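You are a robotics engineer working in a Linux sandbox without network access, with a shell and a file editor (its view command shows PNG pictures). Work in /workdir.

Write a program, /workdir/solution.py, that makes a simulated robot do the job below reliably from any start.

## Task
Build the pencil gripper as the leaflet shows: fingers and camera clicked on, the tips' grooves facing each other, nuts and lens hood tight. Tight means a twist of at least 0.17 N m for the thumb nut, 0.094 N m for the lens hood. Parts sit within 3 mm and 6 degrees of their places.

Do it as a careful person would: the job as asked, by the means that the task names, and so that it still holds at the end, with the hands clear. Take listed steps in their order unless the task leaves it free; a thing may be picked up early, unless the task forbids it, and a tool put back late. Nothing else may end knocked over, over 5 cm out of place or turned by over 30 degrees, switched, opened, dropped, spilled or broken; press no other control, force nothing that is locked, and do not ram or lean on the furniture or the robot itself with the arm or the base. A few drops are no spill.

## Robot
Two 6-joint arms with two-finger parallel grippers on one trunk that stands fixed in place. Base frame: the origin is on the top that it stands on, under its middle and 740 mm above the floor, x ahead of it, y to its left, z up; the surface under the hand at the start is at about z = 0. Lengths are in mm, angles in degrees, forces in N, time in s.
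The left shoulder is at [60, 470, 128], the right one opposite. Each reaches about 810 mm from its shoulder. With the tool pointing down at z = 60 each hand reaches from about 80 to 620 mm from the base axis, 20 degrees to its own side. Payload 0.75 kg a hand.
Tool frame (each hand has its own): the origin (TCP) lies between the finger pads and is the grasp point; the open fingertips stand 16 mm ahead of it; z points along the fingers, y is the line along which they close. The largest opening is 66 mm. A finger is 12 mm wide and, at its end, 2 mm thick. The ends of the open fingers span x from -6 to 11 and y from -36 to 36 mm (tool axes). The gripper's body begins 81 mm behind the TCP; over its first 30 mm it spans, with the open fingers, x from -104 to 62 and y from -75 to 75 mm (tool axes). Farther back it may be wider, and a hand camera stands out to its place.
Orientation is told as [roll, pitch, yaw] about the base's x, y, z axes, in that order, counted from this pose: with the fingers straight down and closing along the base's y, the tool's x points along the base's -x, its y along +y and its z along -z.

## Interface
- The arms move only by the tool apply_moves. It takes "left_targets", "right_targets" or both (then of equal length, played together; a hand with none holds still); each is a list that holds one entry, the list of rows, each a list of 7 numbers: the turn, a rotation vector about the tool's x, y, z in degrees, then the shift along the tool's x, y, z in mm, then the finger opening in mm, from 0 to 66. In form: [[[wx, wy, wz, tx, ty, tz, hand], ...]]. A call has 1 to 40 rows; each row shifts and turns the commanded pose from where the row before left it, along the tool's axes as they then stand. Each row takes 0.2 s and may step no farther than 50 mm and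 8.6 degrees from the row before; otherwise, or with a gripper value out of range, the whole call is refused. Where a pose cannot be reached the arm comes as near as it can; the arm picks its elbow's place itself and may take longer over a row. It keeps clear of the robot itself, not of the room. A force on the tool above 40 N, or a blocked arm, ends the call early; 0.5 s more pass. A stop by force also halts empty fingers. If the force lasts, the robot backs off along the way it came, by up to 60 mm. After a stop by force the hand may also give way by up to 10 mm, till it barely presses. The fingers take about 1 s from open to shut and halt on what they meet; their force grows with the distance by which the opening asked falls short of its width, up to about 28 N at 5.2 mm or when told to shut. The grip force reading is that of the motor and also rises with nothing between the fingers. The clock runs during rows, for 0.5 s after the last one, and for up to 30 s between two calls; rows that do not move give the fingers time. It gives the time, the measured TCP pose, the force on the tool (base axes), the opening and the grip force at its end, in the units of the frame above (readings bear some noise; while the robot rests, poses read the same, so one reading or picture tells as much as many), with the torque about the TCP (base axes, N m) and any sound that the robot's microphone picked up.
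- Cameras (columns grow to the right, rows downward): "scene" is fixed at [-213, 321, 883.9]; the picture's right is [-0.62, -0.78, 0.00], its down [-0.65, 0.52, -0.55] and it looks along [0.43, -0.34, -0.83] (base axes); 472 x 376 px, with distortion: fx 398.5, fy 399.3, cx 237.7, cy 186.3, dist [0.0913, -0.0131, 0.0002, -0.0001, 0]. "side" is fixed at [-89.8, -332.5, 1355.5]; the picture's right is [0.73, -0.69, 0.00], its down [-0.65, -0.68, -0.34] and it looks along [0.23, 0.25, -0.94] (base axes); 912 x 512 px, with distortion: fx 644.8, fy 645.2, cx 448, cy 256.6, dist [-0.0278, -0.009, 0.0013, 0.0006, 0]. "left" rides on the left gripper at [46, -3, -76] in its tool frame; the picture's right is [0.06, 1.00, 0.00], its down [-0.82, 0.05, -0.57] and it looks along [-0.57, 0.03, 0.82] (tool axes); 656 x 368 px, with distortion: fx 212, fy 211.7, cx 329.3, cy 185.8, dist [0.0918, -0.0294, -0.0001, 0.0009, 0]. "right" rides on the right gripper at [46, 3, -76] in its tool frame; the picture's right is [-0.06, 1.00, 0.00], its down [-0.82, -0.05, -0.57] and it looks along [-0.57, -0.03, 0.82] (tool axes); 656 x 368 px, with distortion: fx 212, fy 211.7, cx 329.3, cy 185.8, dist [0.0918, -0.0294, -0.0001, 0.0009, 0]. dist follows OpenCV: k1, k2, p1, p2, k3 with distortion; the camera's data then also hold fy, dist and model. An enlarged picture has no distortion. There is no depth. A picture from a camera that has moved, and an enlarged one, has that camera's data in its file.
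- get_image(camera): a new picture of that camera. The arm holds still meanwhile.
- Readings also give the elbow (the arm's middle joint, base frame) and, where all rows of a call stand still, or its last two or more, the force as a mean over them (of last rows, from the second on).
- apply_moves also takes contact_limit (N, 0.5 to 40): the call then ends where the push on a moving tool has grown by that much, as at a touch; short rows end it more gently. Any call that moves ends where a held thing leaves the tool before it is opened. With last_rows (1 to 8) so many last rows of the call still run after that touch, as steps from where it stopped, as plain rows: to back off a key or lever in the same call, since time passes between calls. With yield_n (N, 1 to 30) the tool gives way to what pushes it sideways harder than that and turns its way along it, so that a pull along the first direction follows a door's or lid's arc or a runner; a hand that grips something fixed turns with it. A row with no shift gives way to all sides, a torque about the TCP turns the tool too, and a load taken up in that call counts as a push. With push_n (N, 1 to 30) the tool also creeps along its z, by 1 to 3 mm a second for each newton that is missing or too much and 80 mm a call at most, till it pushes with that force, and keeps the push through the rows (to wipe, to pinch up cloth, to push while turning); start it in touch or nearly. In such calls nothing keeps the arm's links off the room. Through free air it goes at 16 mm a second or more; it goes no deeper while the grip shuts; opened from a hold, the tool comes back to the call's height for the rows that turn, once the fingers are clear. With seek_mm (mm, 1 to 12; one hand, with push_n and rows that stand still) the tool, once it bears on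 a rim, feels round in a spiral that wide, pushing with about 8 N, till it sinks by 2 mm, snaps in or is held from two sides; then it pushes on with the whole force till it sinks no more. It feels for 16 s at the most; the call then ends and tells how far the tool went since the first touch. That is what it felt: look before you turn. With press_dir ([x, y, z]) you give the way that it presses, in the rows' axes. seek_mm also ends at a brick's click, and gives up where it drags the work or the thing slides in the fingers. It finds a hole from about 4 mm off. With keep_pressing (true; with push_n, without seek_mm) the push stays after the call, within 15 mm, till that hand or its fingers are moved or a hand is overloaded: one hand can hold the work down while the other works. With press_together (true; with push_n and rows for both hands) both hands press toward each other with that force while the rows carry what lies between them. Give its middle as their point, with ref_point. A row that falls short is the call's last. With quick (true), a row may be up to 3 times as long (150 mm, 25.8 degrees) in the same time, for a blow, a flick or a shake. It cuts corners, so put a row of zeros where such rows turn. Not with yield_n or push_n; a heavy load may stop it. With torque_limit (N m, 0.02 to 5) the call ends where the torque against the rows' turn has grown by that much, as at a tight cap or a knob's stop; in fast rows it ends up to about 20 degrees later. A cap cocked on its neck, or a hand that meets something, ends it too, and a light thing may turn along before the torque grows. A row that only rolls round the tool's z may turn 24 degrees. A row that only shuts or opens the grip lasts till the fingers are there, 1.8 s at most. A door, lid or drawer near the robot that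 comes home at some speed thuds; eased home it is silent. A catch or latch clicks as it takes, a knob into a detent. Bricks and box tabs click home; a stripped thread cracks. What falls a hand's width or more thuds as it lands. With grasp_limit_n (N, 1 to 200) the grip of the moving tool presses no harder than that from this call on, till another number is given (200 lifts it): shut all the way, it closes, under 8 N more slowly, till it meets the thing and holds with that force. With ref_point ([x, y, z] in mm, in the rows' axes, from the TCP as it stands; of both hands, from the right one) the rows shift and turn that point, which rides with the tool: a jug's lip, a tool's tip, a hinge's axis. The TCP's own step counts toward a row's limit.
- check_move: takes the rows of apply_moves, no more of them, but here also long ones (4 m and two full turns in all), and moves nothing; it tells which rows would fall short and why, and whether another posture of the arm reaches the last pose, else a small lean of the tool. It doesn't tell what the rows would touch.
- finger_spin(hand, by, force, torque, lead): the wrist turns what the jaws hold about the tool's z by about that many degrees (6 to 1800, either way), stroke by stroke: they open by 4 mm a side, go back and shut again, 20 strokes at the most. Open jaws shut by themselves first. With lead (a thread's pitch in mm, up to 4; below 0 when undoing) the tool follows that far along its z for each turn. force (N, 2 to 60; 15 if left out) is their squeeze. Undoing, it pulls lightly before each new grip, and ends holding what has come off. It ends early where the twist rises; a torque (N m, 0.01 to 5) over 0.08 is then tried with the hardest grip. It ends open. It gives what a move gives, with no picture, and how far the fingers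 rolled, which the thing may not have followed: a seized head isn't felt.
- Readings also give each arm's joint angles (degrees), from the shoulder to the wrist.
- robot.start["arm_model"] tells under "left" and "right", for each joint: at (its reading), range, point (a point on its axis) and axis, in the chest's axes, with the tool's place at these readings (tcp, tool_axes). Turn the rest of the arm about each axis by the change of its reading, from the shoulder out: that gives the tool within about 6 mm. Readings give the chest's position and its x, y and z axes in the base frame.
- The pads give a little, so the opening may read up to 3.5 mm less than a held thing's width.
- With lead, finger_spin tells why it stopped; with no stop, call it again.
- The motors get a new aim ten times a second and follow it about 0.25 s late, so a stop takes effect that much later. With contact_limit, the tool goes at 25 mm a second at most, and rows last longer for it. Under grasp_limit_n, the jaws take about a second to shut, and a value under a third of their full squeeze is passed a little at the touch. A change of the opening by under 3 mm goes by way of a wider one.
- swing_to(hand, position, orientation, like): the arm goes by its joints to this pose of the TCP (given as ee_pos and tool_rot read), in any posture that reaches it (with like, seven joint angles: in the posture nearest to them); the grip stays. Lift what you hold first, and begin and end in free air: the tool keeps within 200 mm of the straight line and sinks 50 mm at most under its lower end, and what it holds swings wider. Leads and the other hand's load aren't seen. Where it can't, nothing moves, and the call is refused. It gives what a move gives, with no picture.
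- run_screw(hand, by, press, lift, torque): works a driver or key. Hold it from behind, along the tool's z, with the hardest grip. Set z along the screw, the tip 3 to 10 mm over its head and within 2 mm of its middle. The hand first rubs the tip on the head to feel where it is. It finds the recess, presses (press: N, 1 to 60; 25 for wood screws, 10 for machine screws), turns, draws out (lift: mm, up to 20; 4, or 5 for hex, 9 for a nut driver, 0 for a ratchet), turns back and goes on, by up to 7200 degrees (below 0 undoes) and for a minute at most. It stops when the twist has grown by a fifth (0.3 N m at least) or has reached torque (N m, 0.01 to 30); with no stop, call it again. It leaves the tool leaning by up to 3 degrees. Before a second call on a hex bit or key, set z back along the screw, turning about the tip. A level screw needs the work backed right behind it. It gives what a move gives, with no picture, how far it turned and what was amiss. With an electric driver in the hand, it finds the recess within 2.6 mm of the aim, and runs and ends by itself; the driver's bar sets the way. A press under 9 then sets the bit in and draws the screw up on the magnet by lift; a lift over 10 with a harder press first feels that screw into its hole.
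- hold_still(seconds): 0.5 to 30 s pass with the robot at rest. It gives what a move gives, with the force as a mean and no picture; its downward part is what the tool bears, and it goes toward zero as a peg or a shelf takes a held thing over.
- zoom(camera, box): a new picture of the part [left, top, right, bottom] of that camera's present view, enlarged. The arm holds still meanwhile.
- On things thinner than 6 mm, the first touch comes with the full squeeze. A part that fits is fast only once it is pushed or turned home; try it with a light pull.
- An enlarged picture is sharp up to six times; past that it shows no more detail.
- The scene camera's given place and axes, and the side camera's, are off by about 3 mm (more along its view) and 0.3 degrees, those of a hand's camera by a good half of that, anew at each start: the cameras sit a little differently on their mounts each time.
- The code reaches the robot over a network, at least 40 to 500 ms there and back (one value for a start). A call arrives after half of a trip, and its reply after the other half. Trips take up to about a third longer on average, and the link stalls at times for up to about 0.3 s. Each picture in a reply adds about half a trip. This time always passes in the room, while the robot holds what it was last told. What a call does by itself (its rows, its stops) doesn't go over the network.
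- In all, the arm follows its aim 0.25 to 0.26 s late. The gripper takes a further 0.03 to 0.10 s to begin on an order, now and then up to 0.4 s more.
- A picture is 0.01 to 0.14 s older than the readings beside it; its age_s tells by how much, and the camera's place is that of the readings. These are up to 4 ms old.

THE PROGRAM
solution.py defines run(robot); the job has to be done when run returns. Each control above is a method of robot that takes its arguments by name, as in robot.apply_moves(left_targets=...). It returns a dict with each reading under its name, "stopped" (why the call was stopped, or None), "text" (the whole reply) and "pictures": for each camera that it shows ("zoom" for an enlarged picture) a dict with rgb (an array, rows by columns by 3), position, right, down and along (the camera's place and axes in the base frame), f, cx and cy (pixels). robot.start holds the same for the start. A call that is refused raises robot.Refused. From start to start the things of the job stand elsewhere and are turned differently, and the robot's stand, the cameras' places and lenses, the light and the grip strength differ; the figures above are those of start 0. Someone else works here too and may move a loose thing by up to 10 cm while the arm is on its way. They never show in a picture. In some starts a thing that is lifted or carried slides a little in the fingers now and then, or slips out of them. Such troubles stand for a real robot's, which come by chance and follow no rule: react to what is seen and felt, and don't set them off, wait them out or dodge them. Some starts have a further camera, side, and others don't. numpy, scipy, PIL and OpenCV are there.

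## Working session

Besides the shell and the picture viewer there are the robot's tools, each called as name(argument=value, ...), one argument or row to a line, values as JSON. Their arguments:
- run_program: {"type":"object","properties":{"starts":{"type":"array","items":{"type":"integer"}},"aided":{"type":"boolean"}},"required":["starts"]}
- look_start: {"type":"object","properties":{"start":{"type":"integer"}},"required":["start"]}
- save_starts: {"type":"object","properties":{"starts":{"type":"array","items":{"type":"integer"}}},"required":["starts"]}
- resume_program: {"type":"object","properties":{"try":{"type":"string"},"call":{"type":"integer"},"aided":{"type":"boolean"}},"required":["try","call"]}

Start 0 reads:
t: 0.0
left_ee_pos: [288.8, 30.4, 250.4]
left_tool_rot: [0.7, 0.3, 0.0]
left_contact_force: [0.5, 0.2, 0.2]
left_wrist_torque: [-0.05, -0.01, -0.04]
left_gripper_width: 66.0
left_grasp_force: 0.1
left_joint angles: [62.5, 34.5, 0.0, 34.3, 0.0, 112.0, 62.4]
left_elbow: [161.0, 276.0, 342.1]
right_ee_pos: [298.8, -190.2, 252.4]
right_tool_rot: [-0.4, 0.4, 0.1]
right_contact_force: [-0.1, -0.1, -0.7]
right_wrist_torque: [0.0, -0.02, -0.01]
right_gripper_width: 66.0
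right_grasp_force: 0.1
right_joint angles: [49.5, 2.2, 0.0, 82.8, 0.1, 95.6, 49.3]
right_elbow: [106.0, -416.1, 426.0]
chest position: [0.1, 0.1, 128.0]
chest axes: [[1.0, 0.0, 0.0], [0.0, 1.0, 0.0], [0.0, 0.0, 1.0]]
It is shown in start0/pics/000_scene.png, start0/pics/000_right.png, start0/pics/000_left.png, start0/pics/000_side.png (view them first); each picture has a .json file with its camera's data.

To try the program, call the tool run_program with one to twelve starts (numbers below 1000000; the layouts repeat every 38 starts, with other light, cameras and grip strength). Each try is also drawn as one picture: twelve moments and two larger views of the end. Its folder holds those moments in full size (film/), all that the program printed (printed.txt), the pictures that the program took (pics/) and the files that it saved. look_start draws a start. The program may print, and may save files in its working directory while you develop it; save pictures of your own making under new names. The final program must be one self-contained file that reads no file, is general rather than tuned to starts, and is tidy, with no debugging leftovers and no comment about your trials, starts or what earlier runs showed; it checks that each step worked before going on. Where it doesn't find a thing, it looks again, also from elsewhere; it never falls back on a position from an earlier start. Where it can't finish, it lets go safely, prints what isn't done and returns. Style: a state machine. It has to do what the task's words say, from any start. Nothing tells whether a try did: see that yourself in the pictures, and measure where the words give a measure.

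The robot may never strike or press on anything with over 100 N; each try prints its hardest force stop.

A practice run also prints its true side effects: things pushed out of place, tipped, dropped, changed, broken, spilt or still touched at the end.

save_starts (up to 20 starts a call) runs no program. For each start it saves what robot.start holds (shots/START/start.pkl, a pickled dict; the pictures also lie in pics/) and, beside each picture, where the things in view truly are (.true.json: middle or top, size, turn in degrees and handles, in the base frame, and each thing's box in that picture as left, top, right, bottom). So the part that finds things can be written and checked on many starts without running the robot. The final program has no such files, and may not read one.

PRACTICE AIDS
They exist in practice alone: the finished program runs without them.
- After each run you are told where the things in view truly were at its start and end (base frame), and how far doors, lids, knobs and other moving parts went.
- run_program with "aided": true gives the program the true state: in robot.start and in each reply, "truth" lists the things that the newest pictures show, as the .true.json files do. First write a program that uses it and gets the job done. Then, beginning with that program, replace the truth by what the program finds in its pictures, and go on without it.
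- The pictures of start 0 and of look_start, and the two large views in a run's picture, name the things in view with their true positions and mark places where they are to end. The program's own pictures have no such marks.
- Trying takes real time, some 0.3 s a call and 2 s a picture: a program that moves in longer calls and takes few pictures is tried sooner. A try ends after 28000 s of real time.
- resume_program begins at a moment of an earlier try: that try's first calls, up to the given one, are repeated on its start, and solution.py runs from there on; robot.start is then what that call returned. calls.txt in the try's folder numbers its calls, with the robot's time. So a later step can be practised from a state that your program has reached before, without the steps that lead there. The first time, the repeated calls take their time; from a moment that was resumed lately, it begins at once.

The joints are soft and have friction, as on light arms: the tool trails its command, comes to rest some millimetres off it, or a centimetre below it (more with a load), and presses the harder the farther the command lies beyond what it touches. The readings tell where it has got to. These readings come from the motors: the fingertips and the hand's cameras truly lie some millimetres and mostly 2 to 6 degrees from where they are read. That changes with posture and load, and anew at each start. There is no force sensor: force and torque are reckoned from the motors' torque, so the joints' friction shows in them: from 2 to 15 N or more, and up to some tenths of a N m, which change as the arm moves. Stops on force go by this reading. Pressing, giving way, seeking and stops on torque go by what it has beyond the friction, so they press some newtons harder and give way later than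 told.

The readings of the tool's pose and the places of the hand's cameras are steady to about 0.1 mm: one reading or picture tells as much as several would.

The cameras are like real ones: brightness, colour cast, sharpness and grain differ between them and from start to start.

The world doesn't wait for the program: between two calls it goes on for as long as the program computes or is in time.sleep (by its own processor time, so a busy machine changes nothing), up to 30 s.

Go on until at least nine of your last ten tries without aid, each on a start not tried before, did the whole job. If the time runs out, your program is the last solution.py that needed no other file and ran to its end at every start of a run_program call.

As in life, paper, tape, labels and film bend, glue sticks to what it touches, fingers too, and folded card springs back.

```bash
cd /workdir; ls -laR . | head -60; nproc; free -g; python3 -c "import numpy, scipy, cv2, PIL; print(numpy.__version__, scipy.__version__, cv2.__version__, PIL.__version__)"; python3 --version; pip list 2>/dev/null
```

```text
.:
total 16
drwxr-xr-x  4 agent agent 4096 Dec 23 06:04 .
drwxr-xr-x 22 root  root  4096 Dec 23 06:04 ..
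drwxr-xr-x  2 agent agent 4096 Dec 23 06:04 pics
drwxr-xr-x  3 agent agent 4096 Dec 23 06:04 start0

./pics:
total 8
drwxr-xr-x 2 agent agent 4096 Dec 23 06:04 .
drwxr-xr-x 4 agent agent 4096 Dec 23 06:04 ..

./start0:
total 12
drwxr-xr-x 3 agent agent 4096 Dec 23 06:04 .
drwxr-xr-x 4 agent agent 4096 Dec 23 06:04 ..
drwxr-xr-x 2 agent agent 4096 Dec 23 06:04 pics

./start0/pics:
total 1684
drwxr-xr-x 2 agent agent   4096 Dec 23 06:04 .
drwxr-xr-x 3 agent agent   4096 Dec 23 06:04 ..
-rw-r--r-- 1 agent agent    272 Jan  1  1970 000_left.json
-rw-r--r-- 1 agent agent 345695 Jan  1  1970 000_left.png
-rw-r--r-- 1 agent agent    275 Jan  1  1970 000_right.json
-rw-r--r-- 1 agent agent 350856 Jan  1  1970 000_right.png
-rw-r--r-- 1 agent agent    275 Jan  1  1970 000_scene.json
-rw-r--r-- 1 agent agent 281076 Jan  1  1970 000_scene.png
-rw-r--r-- 1 agent agent    271 Jan  1  1970 000_side.json
-rw-r--r-- 1 agent agent 716175 Jan  1  1970 000_side.png
2
               total        used        free      shared  buff/cache   available
Mem:               3           0           3           0           0           3
Swap:              0           0           0
2.3.5 1.16.1 4.12.0 12.3.0
Python 3.13.15
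```

View /workdir/start0/pics/000_scene.png

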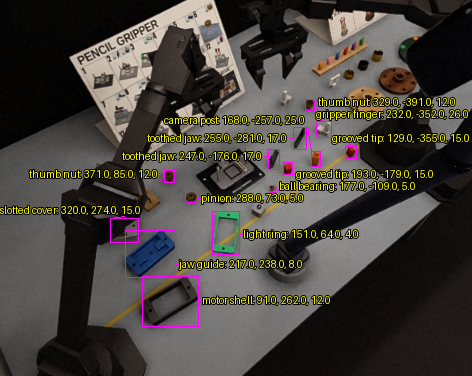

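View /workdir/start0/pics/000_right.png

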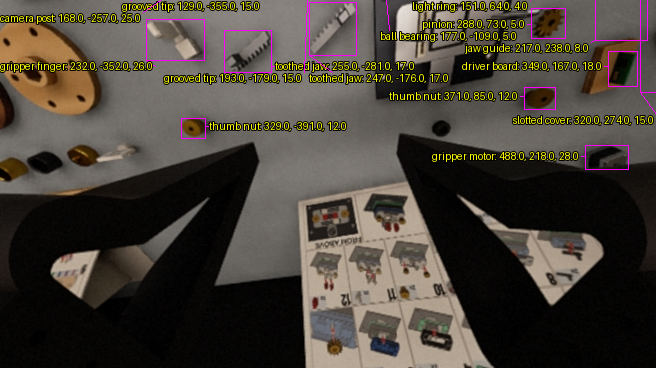

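View /workdir/start0/pics/000_left.png

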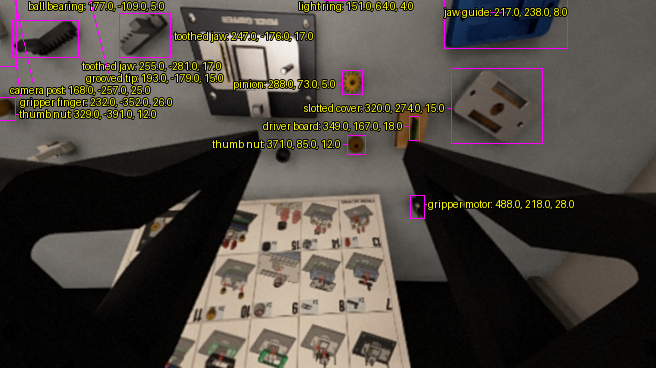

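View /workdir/start0/pics/000_side.png

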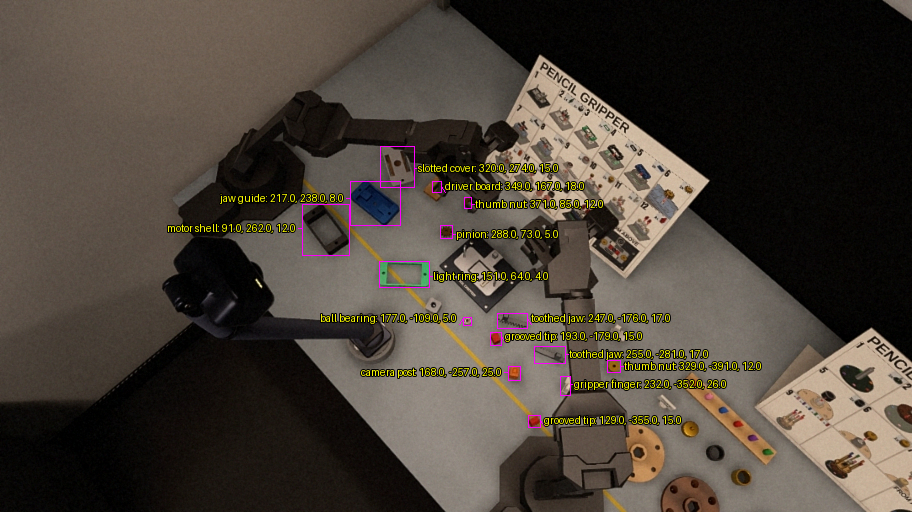

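```bash
cd /workdir; for f in start0/pics/*.json; do echo $f; cat $f; echo; done
```

```text
start0/pics/000_left.json
{"position": [242.9, 26.4, 326.4], "right": [-0.059, 0.9982, 0.0146], "down": [0.8204, 0.0402, 0.5703], "along": [0.5686, 0.0456, -0.8213], "f": 212.0, "cx": 329.3, "cy": 185.8, "fy": 211.7, "dist": [0.0918, -0.0294, -0.0001, 0.0009, 0], "model": "radial", "age_s": 0.017}
start0/pics/000_right.json
{"position": [251.8, -187.1, 327.6], "right": [0.0574, 0.9983, -0.0053], "down": [0.8211, -0.0442, 0.569], "along": [0.5679, -0.0369, -0.8222], "f": 212.0, "cx": 329.3, "cy": 185.8, "fy": 211.7, "dist": [0.0918, -0.0294, -0.0001, 0.0009, 0], "model": "radial", "age_s": 0.02}
start0/pics/000_scene.json
{"position": [-213.0, 321.0, 883.9], "right": [-0.6209, -0.7839, 0.0], "down": [-0.6531, 0.5172, -0.5532], "along": [0.4336, -0.3434, -0.8331], "f": 398.5, "cx": 237.7, "cy": 186.3, "fy": 399.3, "dist": [0.0913, -0.0131, 0.0002, -0.0001, 0], "model": "radial", "age_s": 0.02}
start0/pics/000_side.json
{"position": [-89.8, -332.5, 1355.5], "right": [0.726, -0.6877, 0.0], "down": [-0.647, -0.683, -0.339], "along": [0.2331, 0.2461, -0.9408], "f": 644.8, "cx": 448.0, "cy": 256.6, "fy": 645.2, "dist": [-0.0278, -0.009, 0.0013, 0.0006, 0], "model": "radial", "age_s": 0.023}
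```

save_starts(
  starts=[0,1,2,3,4,5,6,7,8,9,10,11,12,13,14,15,16,17,18,19],
)

```text
shots/0: start.pkl, pics/000_scene.true.json, pics/000_right.true.json, pics/000_left.true.json, pics/000_side.true.json
shots/1: start.pkl, pics/000_scene.true.json, pics/000_right.true.json, pics/000_left.true.json, pics/000_side.true.json
shots/2: start.pkl, pics/000_scene.true.json, pics/000_right.true.json, pics/000_left.true.json, pics/000_side.true.json
shots/3: start.pkl, pics/000_scene.true.json, pics/000_right.true.json, pics/000_left.true.json, pics/000_side.true.json
shots/4: start.pkl, pics/000_scene.true.json, pics/000_right.true.json, pics/000_left.true.json, pics/000_side.true.json
shots/5: start.pkl, pics/000_scene.true.json, pics/000_right.true.json, pics/000_left.true.json, pics/000_side.true.json
shots/6: start.pkl, pics/000_scene.true.json, pics/000_right.true.json, pics/000_left.true.json, pics/000_side.true.json
shots/7: start.pkl, pics/000_scene.true.json, pics/000_right.true.json, pics/000_left.true.json, pics/000_side.true.json
shots/8: start.pkl, pics/000_scene.true.json, pics/000_right.true.json, pics/000_left.true.json, pics/000_side.true.json
shots/9: start.pkl, pics/000_scene.true.json, pics/000_right.true.json, pics/000_left.true.json, pics/000_side.true.json
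shots/10: start.pkl, pics/000_scene.true.json, pics/000_right.true.json, pics/000_left.true.json, pics/000_side.true.json
shots/11: start.pkl, pics/000_scene.true.json, pics/000_right.true.json, pics/000_left.true.json, pics/000_side.true.json
shots/12: start.pkl, pics/000_scene.true.json, pics/000_right.true.json, pics/000_left.true.json, pics/000_side.true.json
shots/13: start.pkl, pics/000_scene.true.json, pics/000_right.true.json, pics/000_left.true.json, pics/000_side.true.json
shots/14: start.pkl, pics/000_scene.true.json, pics/000_right.true.json, pics/000_left.true.json, pics/000_side.true.json
shots/15: start.pkl, pics/000_scene.true.json, pics/000_right.true.json, pics/000_left.true.json, pics/000_side.true.json
shots/16: start.pkl, pics/000_scene.true.json, pics/000_right.true.json, pics/000_left.true.json, pics/000_side.true.json
shots/17: start.pkl, pics/000_scene.true.json, pics/000_right.true.json, pics/000_left.true.json, pics/000_side.true.json
shots/18: start.pkl, pics/000_scene.true.json, pics/000_right.true.json, pics/000_left.true.json, pics/000_side.true.json
shots/19: start.pkl, pics/000_scene.true.json, pics/000_right.true.json, pics/000_left.true.json, pics/000_side.true.json
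```

save_starts(
  starts=[20,21,22,23,24,25,26,27,28,29,30,31,32,33,34,35,36,37,38,39],
)

```text
shots/20: start.pkl, pics/000_scene.true.json, pics/000_right.true.json, pics/000_left.true.json, pics/000_side.true.json
shots/21: start.pkl, pics/000_scene.true.json, pics/000_right.true.json, pics/000_left.true.json, pics/000_side.true.json
shots/22: start.pkl, pics/000_scene.true.json, pics/000_right.true.json, pics/000_left.true.json, pics/000_side.true.json
shots/23: start.pkl, pics/000_scene.true.json, pics/000_right.true.json, pics/000_left.true.json, pics/000_side.true.json
shots/24: start.pkl, pics/000_scene.true.json, pics/000_right.true.json, pics/000_left.true.json, pics/000_side.true.json
shots/25: start.pkl, pics/000_scene.true.json, pics/000_right.true.json, pics/000_left.true.json, pics/000_side.true.json
shots/26: start.pkl, pics/000_scene.true.json, pics/000_right.true.json, pics/000_left.true.json, pics/000_side.true.json
shots/27: start.pkl, pics/000_scene.true.json, pics/000_right.true.json, pics/000_left.true.json, pics/000_side.true.json
shots/28: start.pkl, pics/000_scene.true.json, pics/000_right.true.json, pics/000_left.true.json, pics/000_side.true.json
shots/29: start.pkl, pics/000_scene.true.json, pics/000_right.true.json, pics/000_left.true.json, pics/000_side.true.json
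shots/30: start.pkl, pics/000_scene.true.json, pics/000_right.true.json, pics/000_left.true.json, pics/000_side.true.json
shots/31: start.pkl, pics/000_scene.true.json, pics/000_right.true.json, pics/000_left.true.json, pics/000_side.true.json
shots/32: start.pkl, pics/000_scene.true.json, pics/000_right.true.json, pics/000_left.true.json, pics/000_side.true.json
shots/33: start.pkl, pics/000_scene.true.json, pics/000_right.true.json, pics/000_left.true.json, pics/000_side.true.json
shots/34: start.pkl, pics/000_scene.true.json, pics/000_right.true.json, pics/000_left.true.json, pics/000_side.true.json
shots/35: start.pkl, pics/000_scene.true.json, pics/000_right.true.json, pics/000_left.true.json, pics/000_side.true.json
shots/36: start.pkl, pics/000_scene.true.json, pics/000_right.true.json, pics/000_left.true.json, pics/000_side.true.json
shots/37: start.pkl, pics/000_scene.true.json, pics/000_right.true.json, pics/000_left.true.json, pics/000_side.true.json
shots/38: start.pkl, pics/000_scene.true.json, pics/000_right.true.json, pics/000_left.true.json, pics/000_side.true.json
shots/39: start.pkl, pics/000_scene.true.json, pics/000_right.true.json, pics/000_left.true.json, pics/000_side.true.json
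```

```bash
cd /workdir; ls shots/0 shots/0/pics; cat shots/0/pics/000_side.true.json; echo; python3 -c "
import pickle
s=pickle.load(open('shots/0/start.pkl','rb'))
for k,v in s.items():
    if k=='pictures':
        for c,p in v.items():
            print(c,{a:(b if a!='rgb' else b.shape) for a,b in p.items()})
    else: print(k,':',v)
"
```

```text
shots/0:
pics
start.pkl

shots/0/pics:
000_left.json
000_left.png
000_left.true.json
000_right.json
000_right.png
000_right.true.json
000_scene.json
000_scene.png
000_scene.true.json
000_side.json
000_side.png
000_side.true.json
{"time_s": 0.0, "things": [{"name": "gripper motor", "centre": [488.0, 218.0, 28.0], "size": [30.0, 30.0, 56.0], "yaw": -159.0, "tilt": 0, "foot_top_z": [0.0, 56.0]}, {"name": "driver board", "centre": [349.0, 167.0, 18.0], "size": [6.0, 36.0, 26.0], "yaw": -83.0, "tilt": 0, "foot_top_z": [5.0, 31.0], "box": [432, 181, 441, 192]}, {"name": "light ring", "centre": [151.0, 64.0, 4.0], "size": [110.0, 56.0, 8.0], "yaw": 135.0, "tilt": 0, "foot_top_z": [0.0, 8.0], "box": [379, 261, 429, 287]}, {"name": "motor shell", "centre": [91.0, 262.0, 12.0], "size": [110.0, 56.0, 24.0], "yaw": -96.0, "tilt": 0, "foot_top_z": [0.0, 24.0], "box": [302, 204, 349, 255]}, {"name": "jaw guide", "centre": [217.0, 238.0, 8.0], "size": [110.0, 56.0, 16.0], "yaw": -84.0, "tilt": 0, "foot_top_z": [0.0, 16.0], "box": [350, 181, 400, 225]}, {"name": "pinion", "centre": [288.0, 73.0, 5.0], "size": [27.0, 27.0, 10.0], "yaw": 64.0, "tilt": 0, "foot_top_z": [0.0, 10.0], "box": [440, 225, 452, 238]}, {"name": "slotted cover", "centre": [320.0, 274.0, 15.0], "size": [110.0, 56.0, 6.0], "yaw": -117.0, "tilt": 0, "foot_top_z": [12.0, 18.0], "box": [380, 146, 414, 187]}, {"name": "ball bearing", "centre": [177.0, -109.0, 5.0], "size":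 [16.0, 15.0, 9.0], "yaw": -13.0, "tilt": 0, "foot_top_z": [0.0, 9.0], "box": [463, 317, 471, 325]}, {"name": "toothed jaw", "centre": [255.0, -281.0, 17.0], "size": [64.0, 13.0, 34.0], "yaw": 113.0, "tilt": 0, "foot_top_z": [0.0, 34.0], "box": [534, 346, 565, 363]}, {"name": "grooved tip", "centre": [129.0, -355.0, 15.0], "size": [15.0, 19.0, 30.0], "yaw": 74.0, "tilt": 0, "foot_top_z": [0.0, 30.0], "box": [528, 415, 540, 427]}, {"name": "toothed jaw", "centre": [247.0, -176.0, 17.0], "size": [64.0, 13.0, 34.0], "yaw": -59.0, "tilt": 0, "foot_top_z": [0.0, 34.0], "box": [497, 313, 527, 328]}, {"name": "grooved tip", "centre": [193.0, -179.0, 15.0], "size": [15.0, 19.0, 30.0], "yaw": -21.0, "tilt": 0, "foot_top_z": [0.0, 30.0], "box": [490, 332, 501, 345]}, {"name": "camera post", "centre": [168.0, -257.0, 25.0], "size": [19.0, 19.0, 49.0], "yaw": 127.0, "tilt": 0, "foot_top_z": [0.0, 49.0], "box": [508, 366, 520, 380]}, {"name": "thumb nut", "centre": [371.0, 85.0, 12.0], "size": [24.0, 23.0, 24.0], "yaw": 35.0, "tilt": 0, "foot_top_z": [0.0, 24.0], "box": [464, 197, 471, 208]}, {"name": "gripper finger", "centre": [232.0, -352.0, 26.0], "size": [19.0, 35.0, 52.0], "yaw": -75.0, "tilt": 0, "foot_top_z": [0.0, 52.0], "box": [560, 376, 570, 395]}, {"name": "thumb nut", "centre": [329.0, -391.0, 12.0], "size": [24.0, 23.0, 24.0], "yaw": -73.0, "tilt": 0, "foot_top_z": [0.0, 24.0], "box": [607, 360, 620, 372]}]}
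stopped : None
text : t: 0.0
left_ee_pos: [288.8, 30.4, 250.4]
left_tool_rot: [0.7, 0.3, 0.0]
left_contact_force: [0.5, 0.2, 0.2]
left_wrist_torque: [-0.05, -0.01, -0.04]
left_gripper_width: 66.0
left_grasp_force: 0.1
left_joint angles: [62.5, 34.5, 0.0, 34.3, 0.0, 112.0, 62.4]
left_elbow: [161.0, 276.0, 342.1]
right_ee_pos: [298.8, -190.2, 252.4]
right_tool_rot: [-0.4, 0.4, 0.1]
right_contact_force: [-0.1, -0.1, -0.7]
right_wrist_torque: [0.0, -0.02, -0.01]
right_gripper_width: 66.0
right_grasp_force: 0.1
right_joint angles: [49.5, 2.2, 0.0, 82.8, 0.1, 95.6, 49.3]
right_elbow: [106.0, -416.1, 426.0]
chest position: [0.1, 0.1, 128.0]
chest axes: [[1.0, 0.0, 0.0], [0.0, 1.0, 0.0], [0.0, 0.0, 1.0]]
t : 0.0
left_ee_pos : [288.8, 30.4, 250.4]
left_tool_rot : [0.7, 0.3, 0.0]
left_contact_force : [0.5, 0.2, 0.2]
left_wrist_torque : [-0.05, -0.01, -0.04]
left_gripper_width : 66.0
left_grasp_force : 0.1
left_joint angles : [62.5, 34.5, 0.0, 34.3, 0.0, 112.0, 62.4]
left_elbow : [161.0, 276.0, 342.1]
right_ee_pos : [298.8, -190.2, 252.4]
right_tool_rot : [-0.4, 0.4, 0.1]
right_contact_force : [-0.1, -0.1, -0.7]
right_wrist_torque : [0.0, -0.02, -0.01]
right_gripper_width : 66.0
right_grasp_force : 0.1
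right_joint angles : [49.5, 2.2, 0.0, 82.8, 0.1, 95.6, 49.3]
right_elbow : [106.0, -416.1, 426.0]
chest position : [0.1, 0.1, 128.0]
chest axes : [[1.0, 0.0, 0.0], [0.0, 1.0, 0.0], [0.0, 0.0, 1.0]]
scene {'position': array([-213. ,  321. ,  883.9]), 'right': array([-0.6209, -0.7839,  0.    ]), 'down': array([-0.6531,  0.5172, -0.5532]), 'along': array([ 0.4336, -0.3434, -0.8331]), 'f': 398.5, 'cx': 237.7, 'cy': 186.3, 'fy': 399.3, 'dist': array([ 0.0913, -0.0131,  0.0002, -0.0001,  0.    ]), 'model': 'radial', 'age_s': 0.02, 'rgb': (376, 472, 3)}
right {'position': array([ 251.8, -187.1,  327.6]), 'right': array([ 0.0574,  0.9983, -0.0053]), 'down': array([ 0.8211, -0.0442,  0.569 ]), 'along': array([ 0.5679, -0.0369, -0.8222]), 'f': 212.0, 'cx': 329.3, 'cy': 185.8, 'fy': 211.7, 'dist': array([ 0.0918, -0.0294, -0.0001,  0.0009,  0.    ]), 'model': 'radial', 'age_s': 0.02, 'rgb': (368, 656, 3)}
left {'position': array([242.9,  26.4, 326.4]), 'right': array([-0.059 ,  0.9982,  0.0146]), 'down': array([0.8204, 0.0402, 0.5703]), 'along': array([ 0.5686,  0.0456, -0.8213]), 'f': 212.0, 'cx': 329.3, 'cy': 185.8, 'fy': 211.7, 'dist': array([ 0.0918, -0.0294, -0.0001,  0.0009,  0.    ]), 'model': 'radial', 'age_s': 0.017, 'rgb': (368, 656, 3)}
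side {'position': array([ -89.8, -332.5, 1355.5]), 'right': array([ 0.726 , -0.6877,  0.    ]), 'down': array([-0.647, -0.683, -0.339]), 'along': array([ 0.2331,  0.2461, -0.9408]), 'f': 644.8, 'cx': 448.0, 'cy': 256.6, 'fy': 645.2, 'dist': array([-0.0278, -0.009 ,  0.0013,  0.0006,  0.    ]), 'model': 'radial', 'age_s': 0.023, 'rgb': (512, 912, 3)}
arm_model : {'left': {'at': [62.52, 34.5, 0.0, 34.29, 0.0, 112.05, 62.43], 'range': [[-175.0, 175.0], [-104.0, 70.0], [0.0, 0.0], [2.0, 178.0], [-175.0, 175.0], [-105.0, 126.0], [-175.0, 175.0]], 'point': [[60.0, 470.0, -48.0], [60.0, 470.0, 0.0], [60.0, 470.0, 0.0], [161.0, 275.7, 213.5], [247.1, 110.3, 285.9], [290.1, 27.6, 322.1], [289.4, 28.9, 217.4]], 'axis': [[0.0, 0.0, -1.0], [0.8872, 0.4614, 0.0], [0.0, 0.0, 0.0], [0.8872, 0.4614, 0.0], [-0.4301, 0.8271, -0.3618], [0.8872, 0.4614, 0.0], [0.0067, -0.013, 0.9999]], 'slides': [False, False, False, False, False, False, False], 'tcp': [288.8, 30.2, 122.4], 'tool_axes': [[-1.0, 0.0007, 0.0059], [0.0008, 0.9999, 0.013], [-0.0059, 0.013, -0.9999]]}, 'right': {'at': [49.45, 2.18, 0.0, 82.78, 0.11, 95.61, 49.27], 'range': [[-175.0, 175.0], [-104.0, 70.0], [0.0, 0.0], [2.0, 178.0], [-175.0, 175.0], [-105.0, 126.0], [-175.0, 175.0]], 'point': [[60.0, -470.0, -48.0], [60.0, -470.0, 0.0], [60.0, -470.0, 0.0], [106.1, -416.1, 297.6], [235.6, -264.7, 315.1], [300.4, -189.1, 323.9], [299.6, -189.7, 219.2]], 'axis': [[0.0, 0.0, 1.0], [-0.7598, 0.6501, 0.0], [0.0, 0.0, 0.0], [-0.7598, 0.6501, 0.0], [0.6476, 0.7569, 0.0879], [-0.7599, 0.65, 0.0018], [-0.0078, -0.0063, -1.0]], 'slides': [False, False, False, False, False, False, False], 'tcp': [298.9, -190.3, 124.2], 'tool_axes': [[-1.0, -0.0025, 0.007], [-0.0025, 1.0, -0.0063], [-0.007, -0.0063, -1.0]]}}
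```

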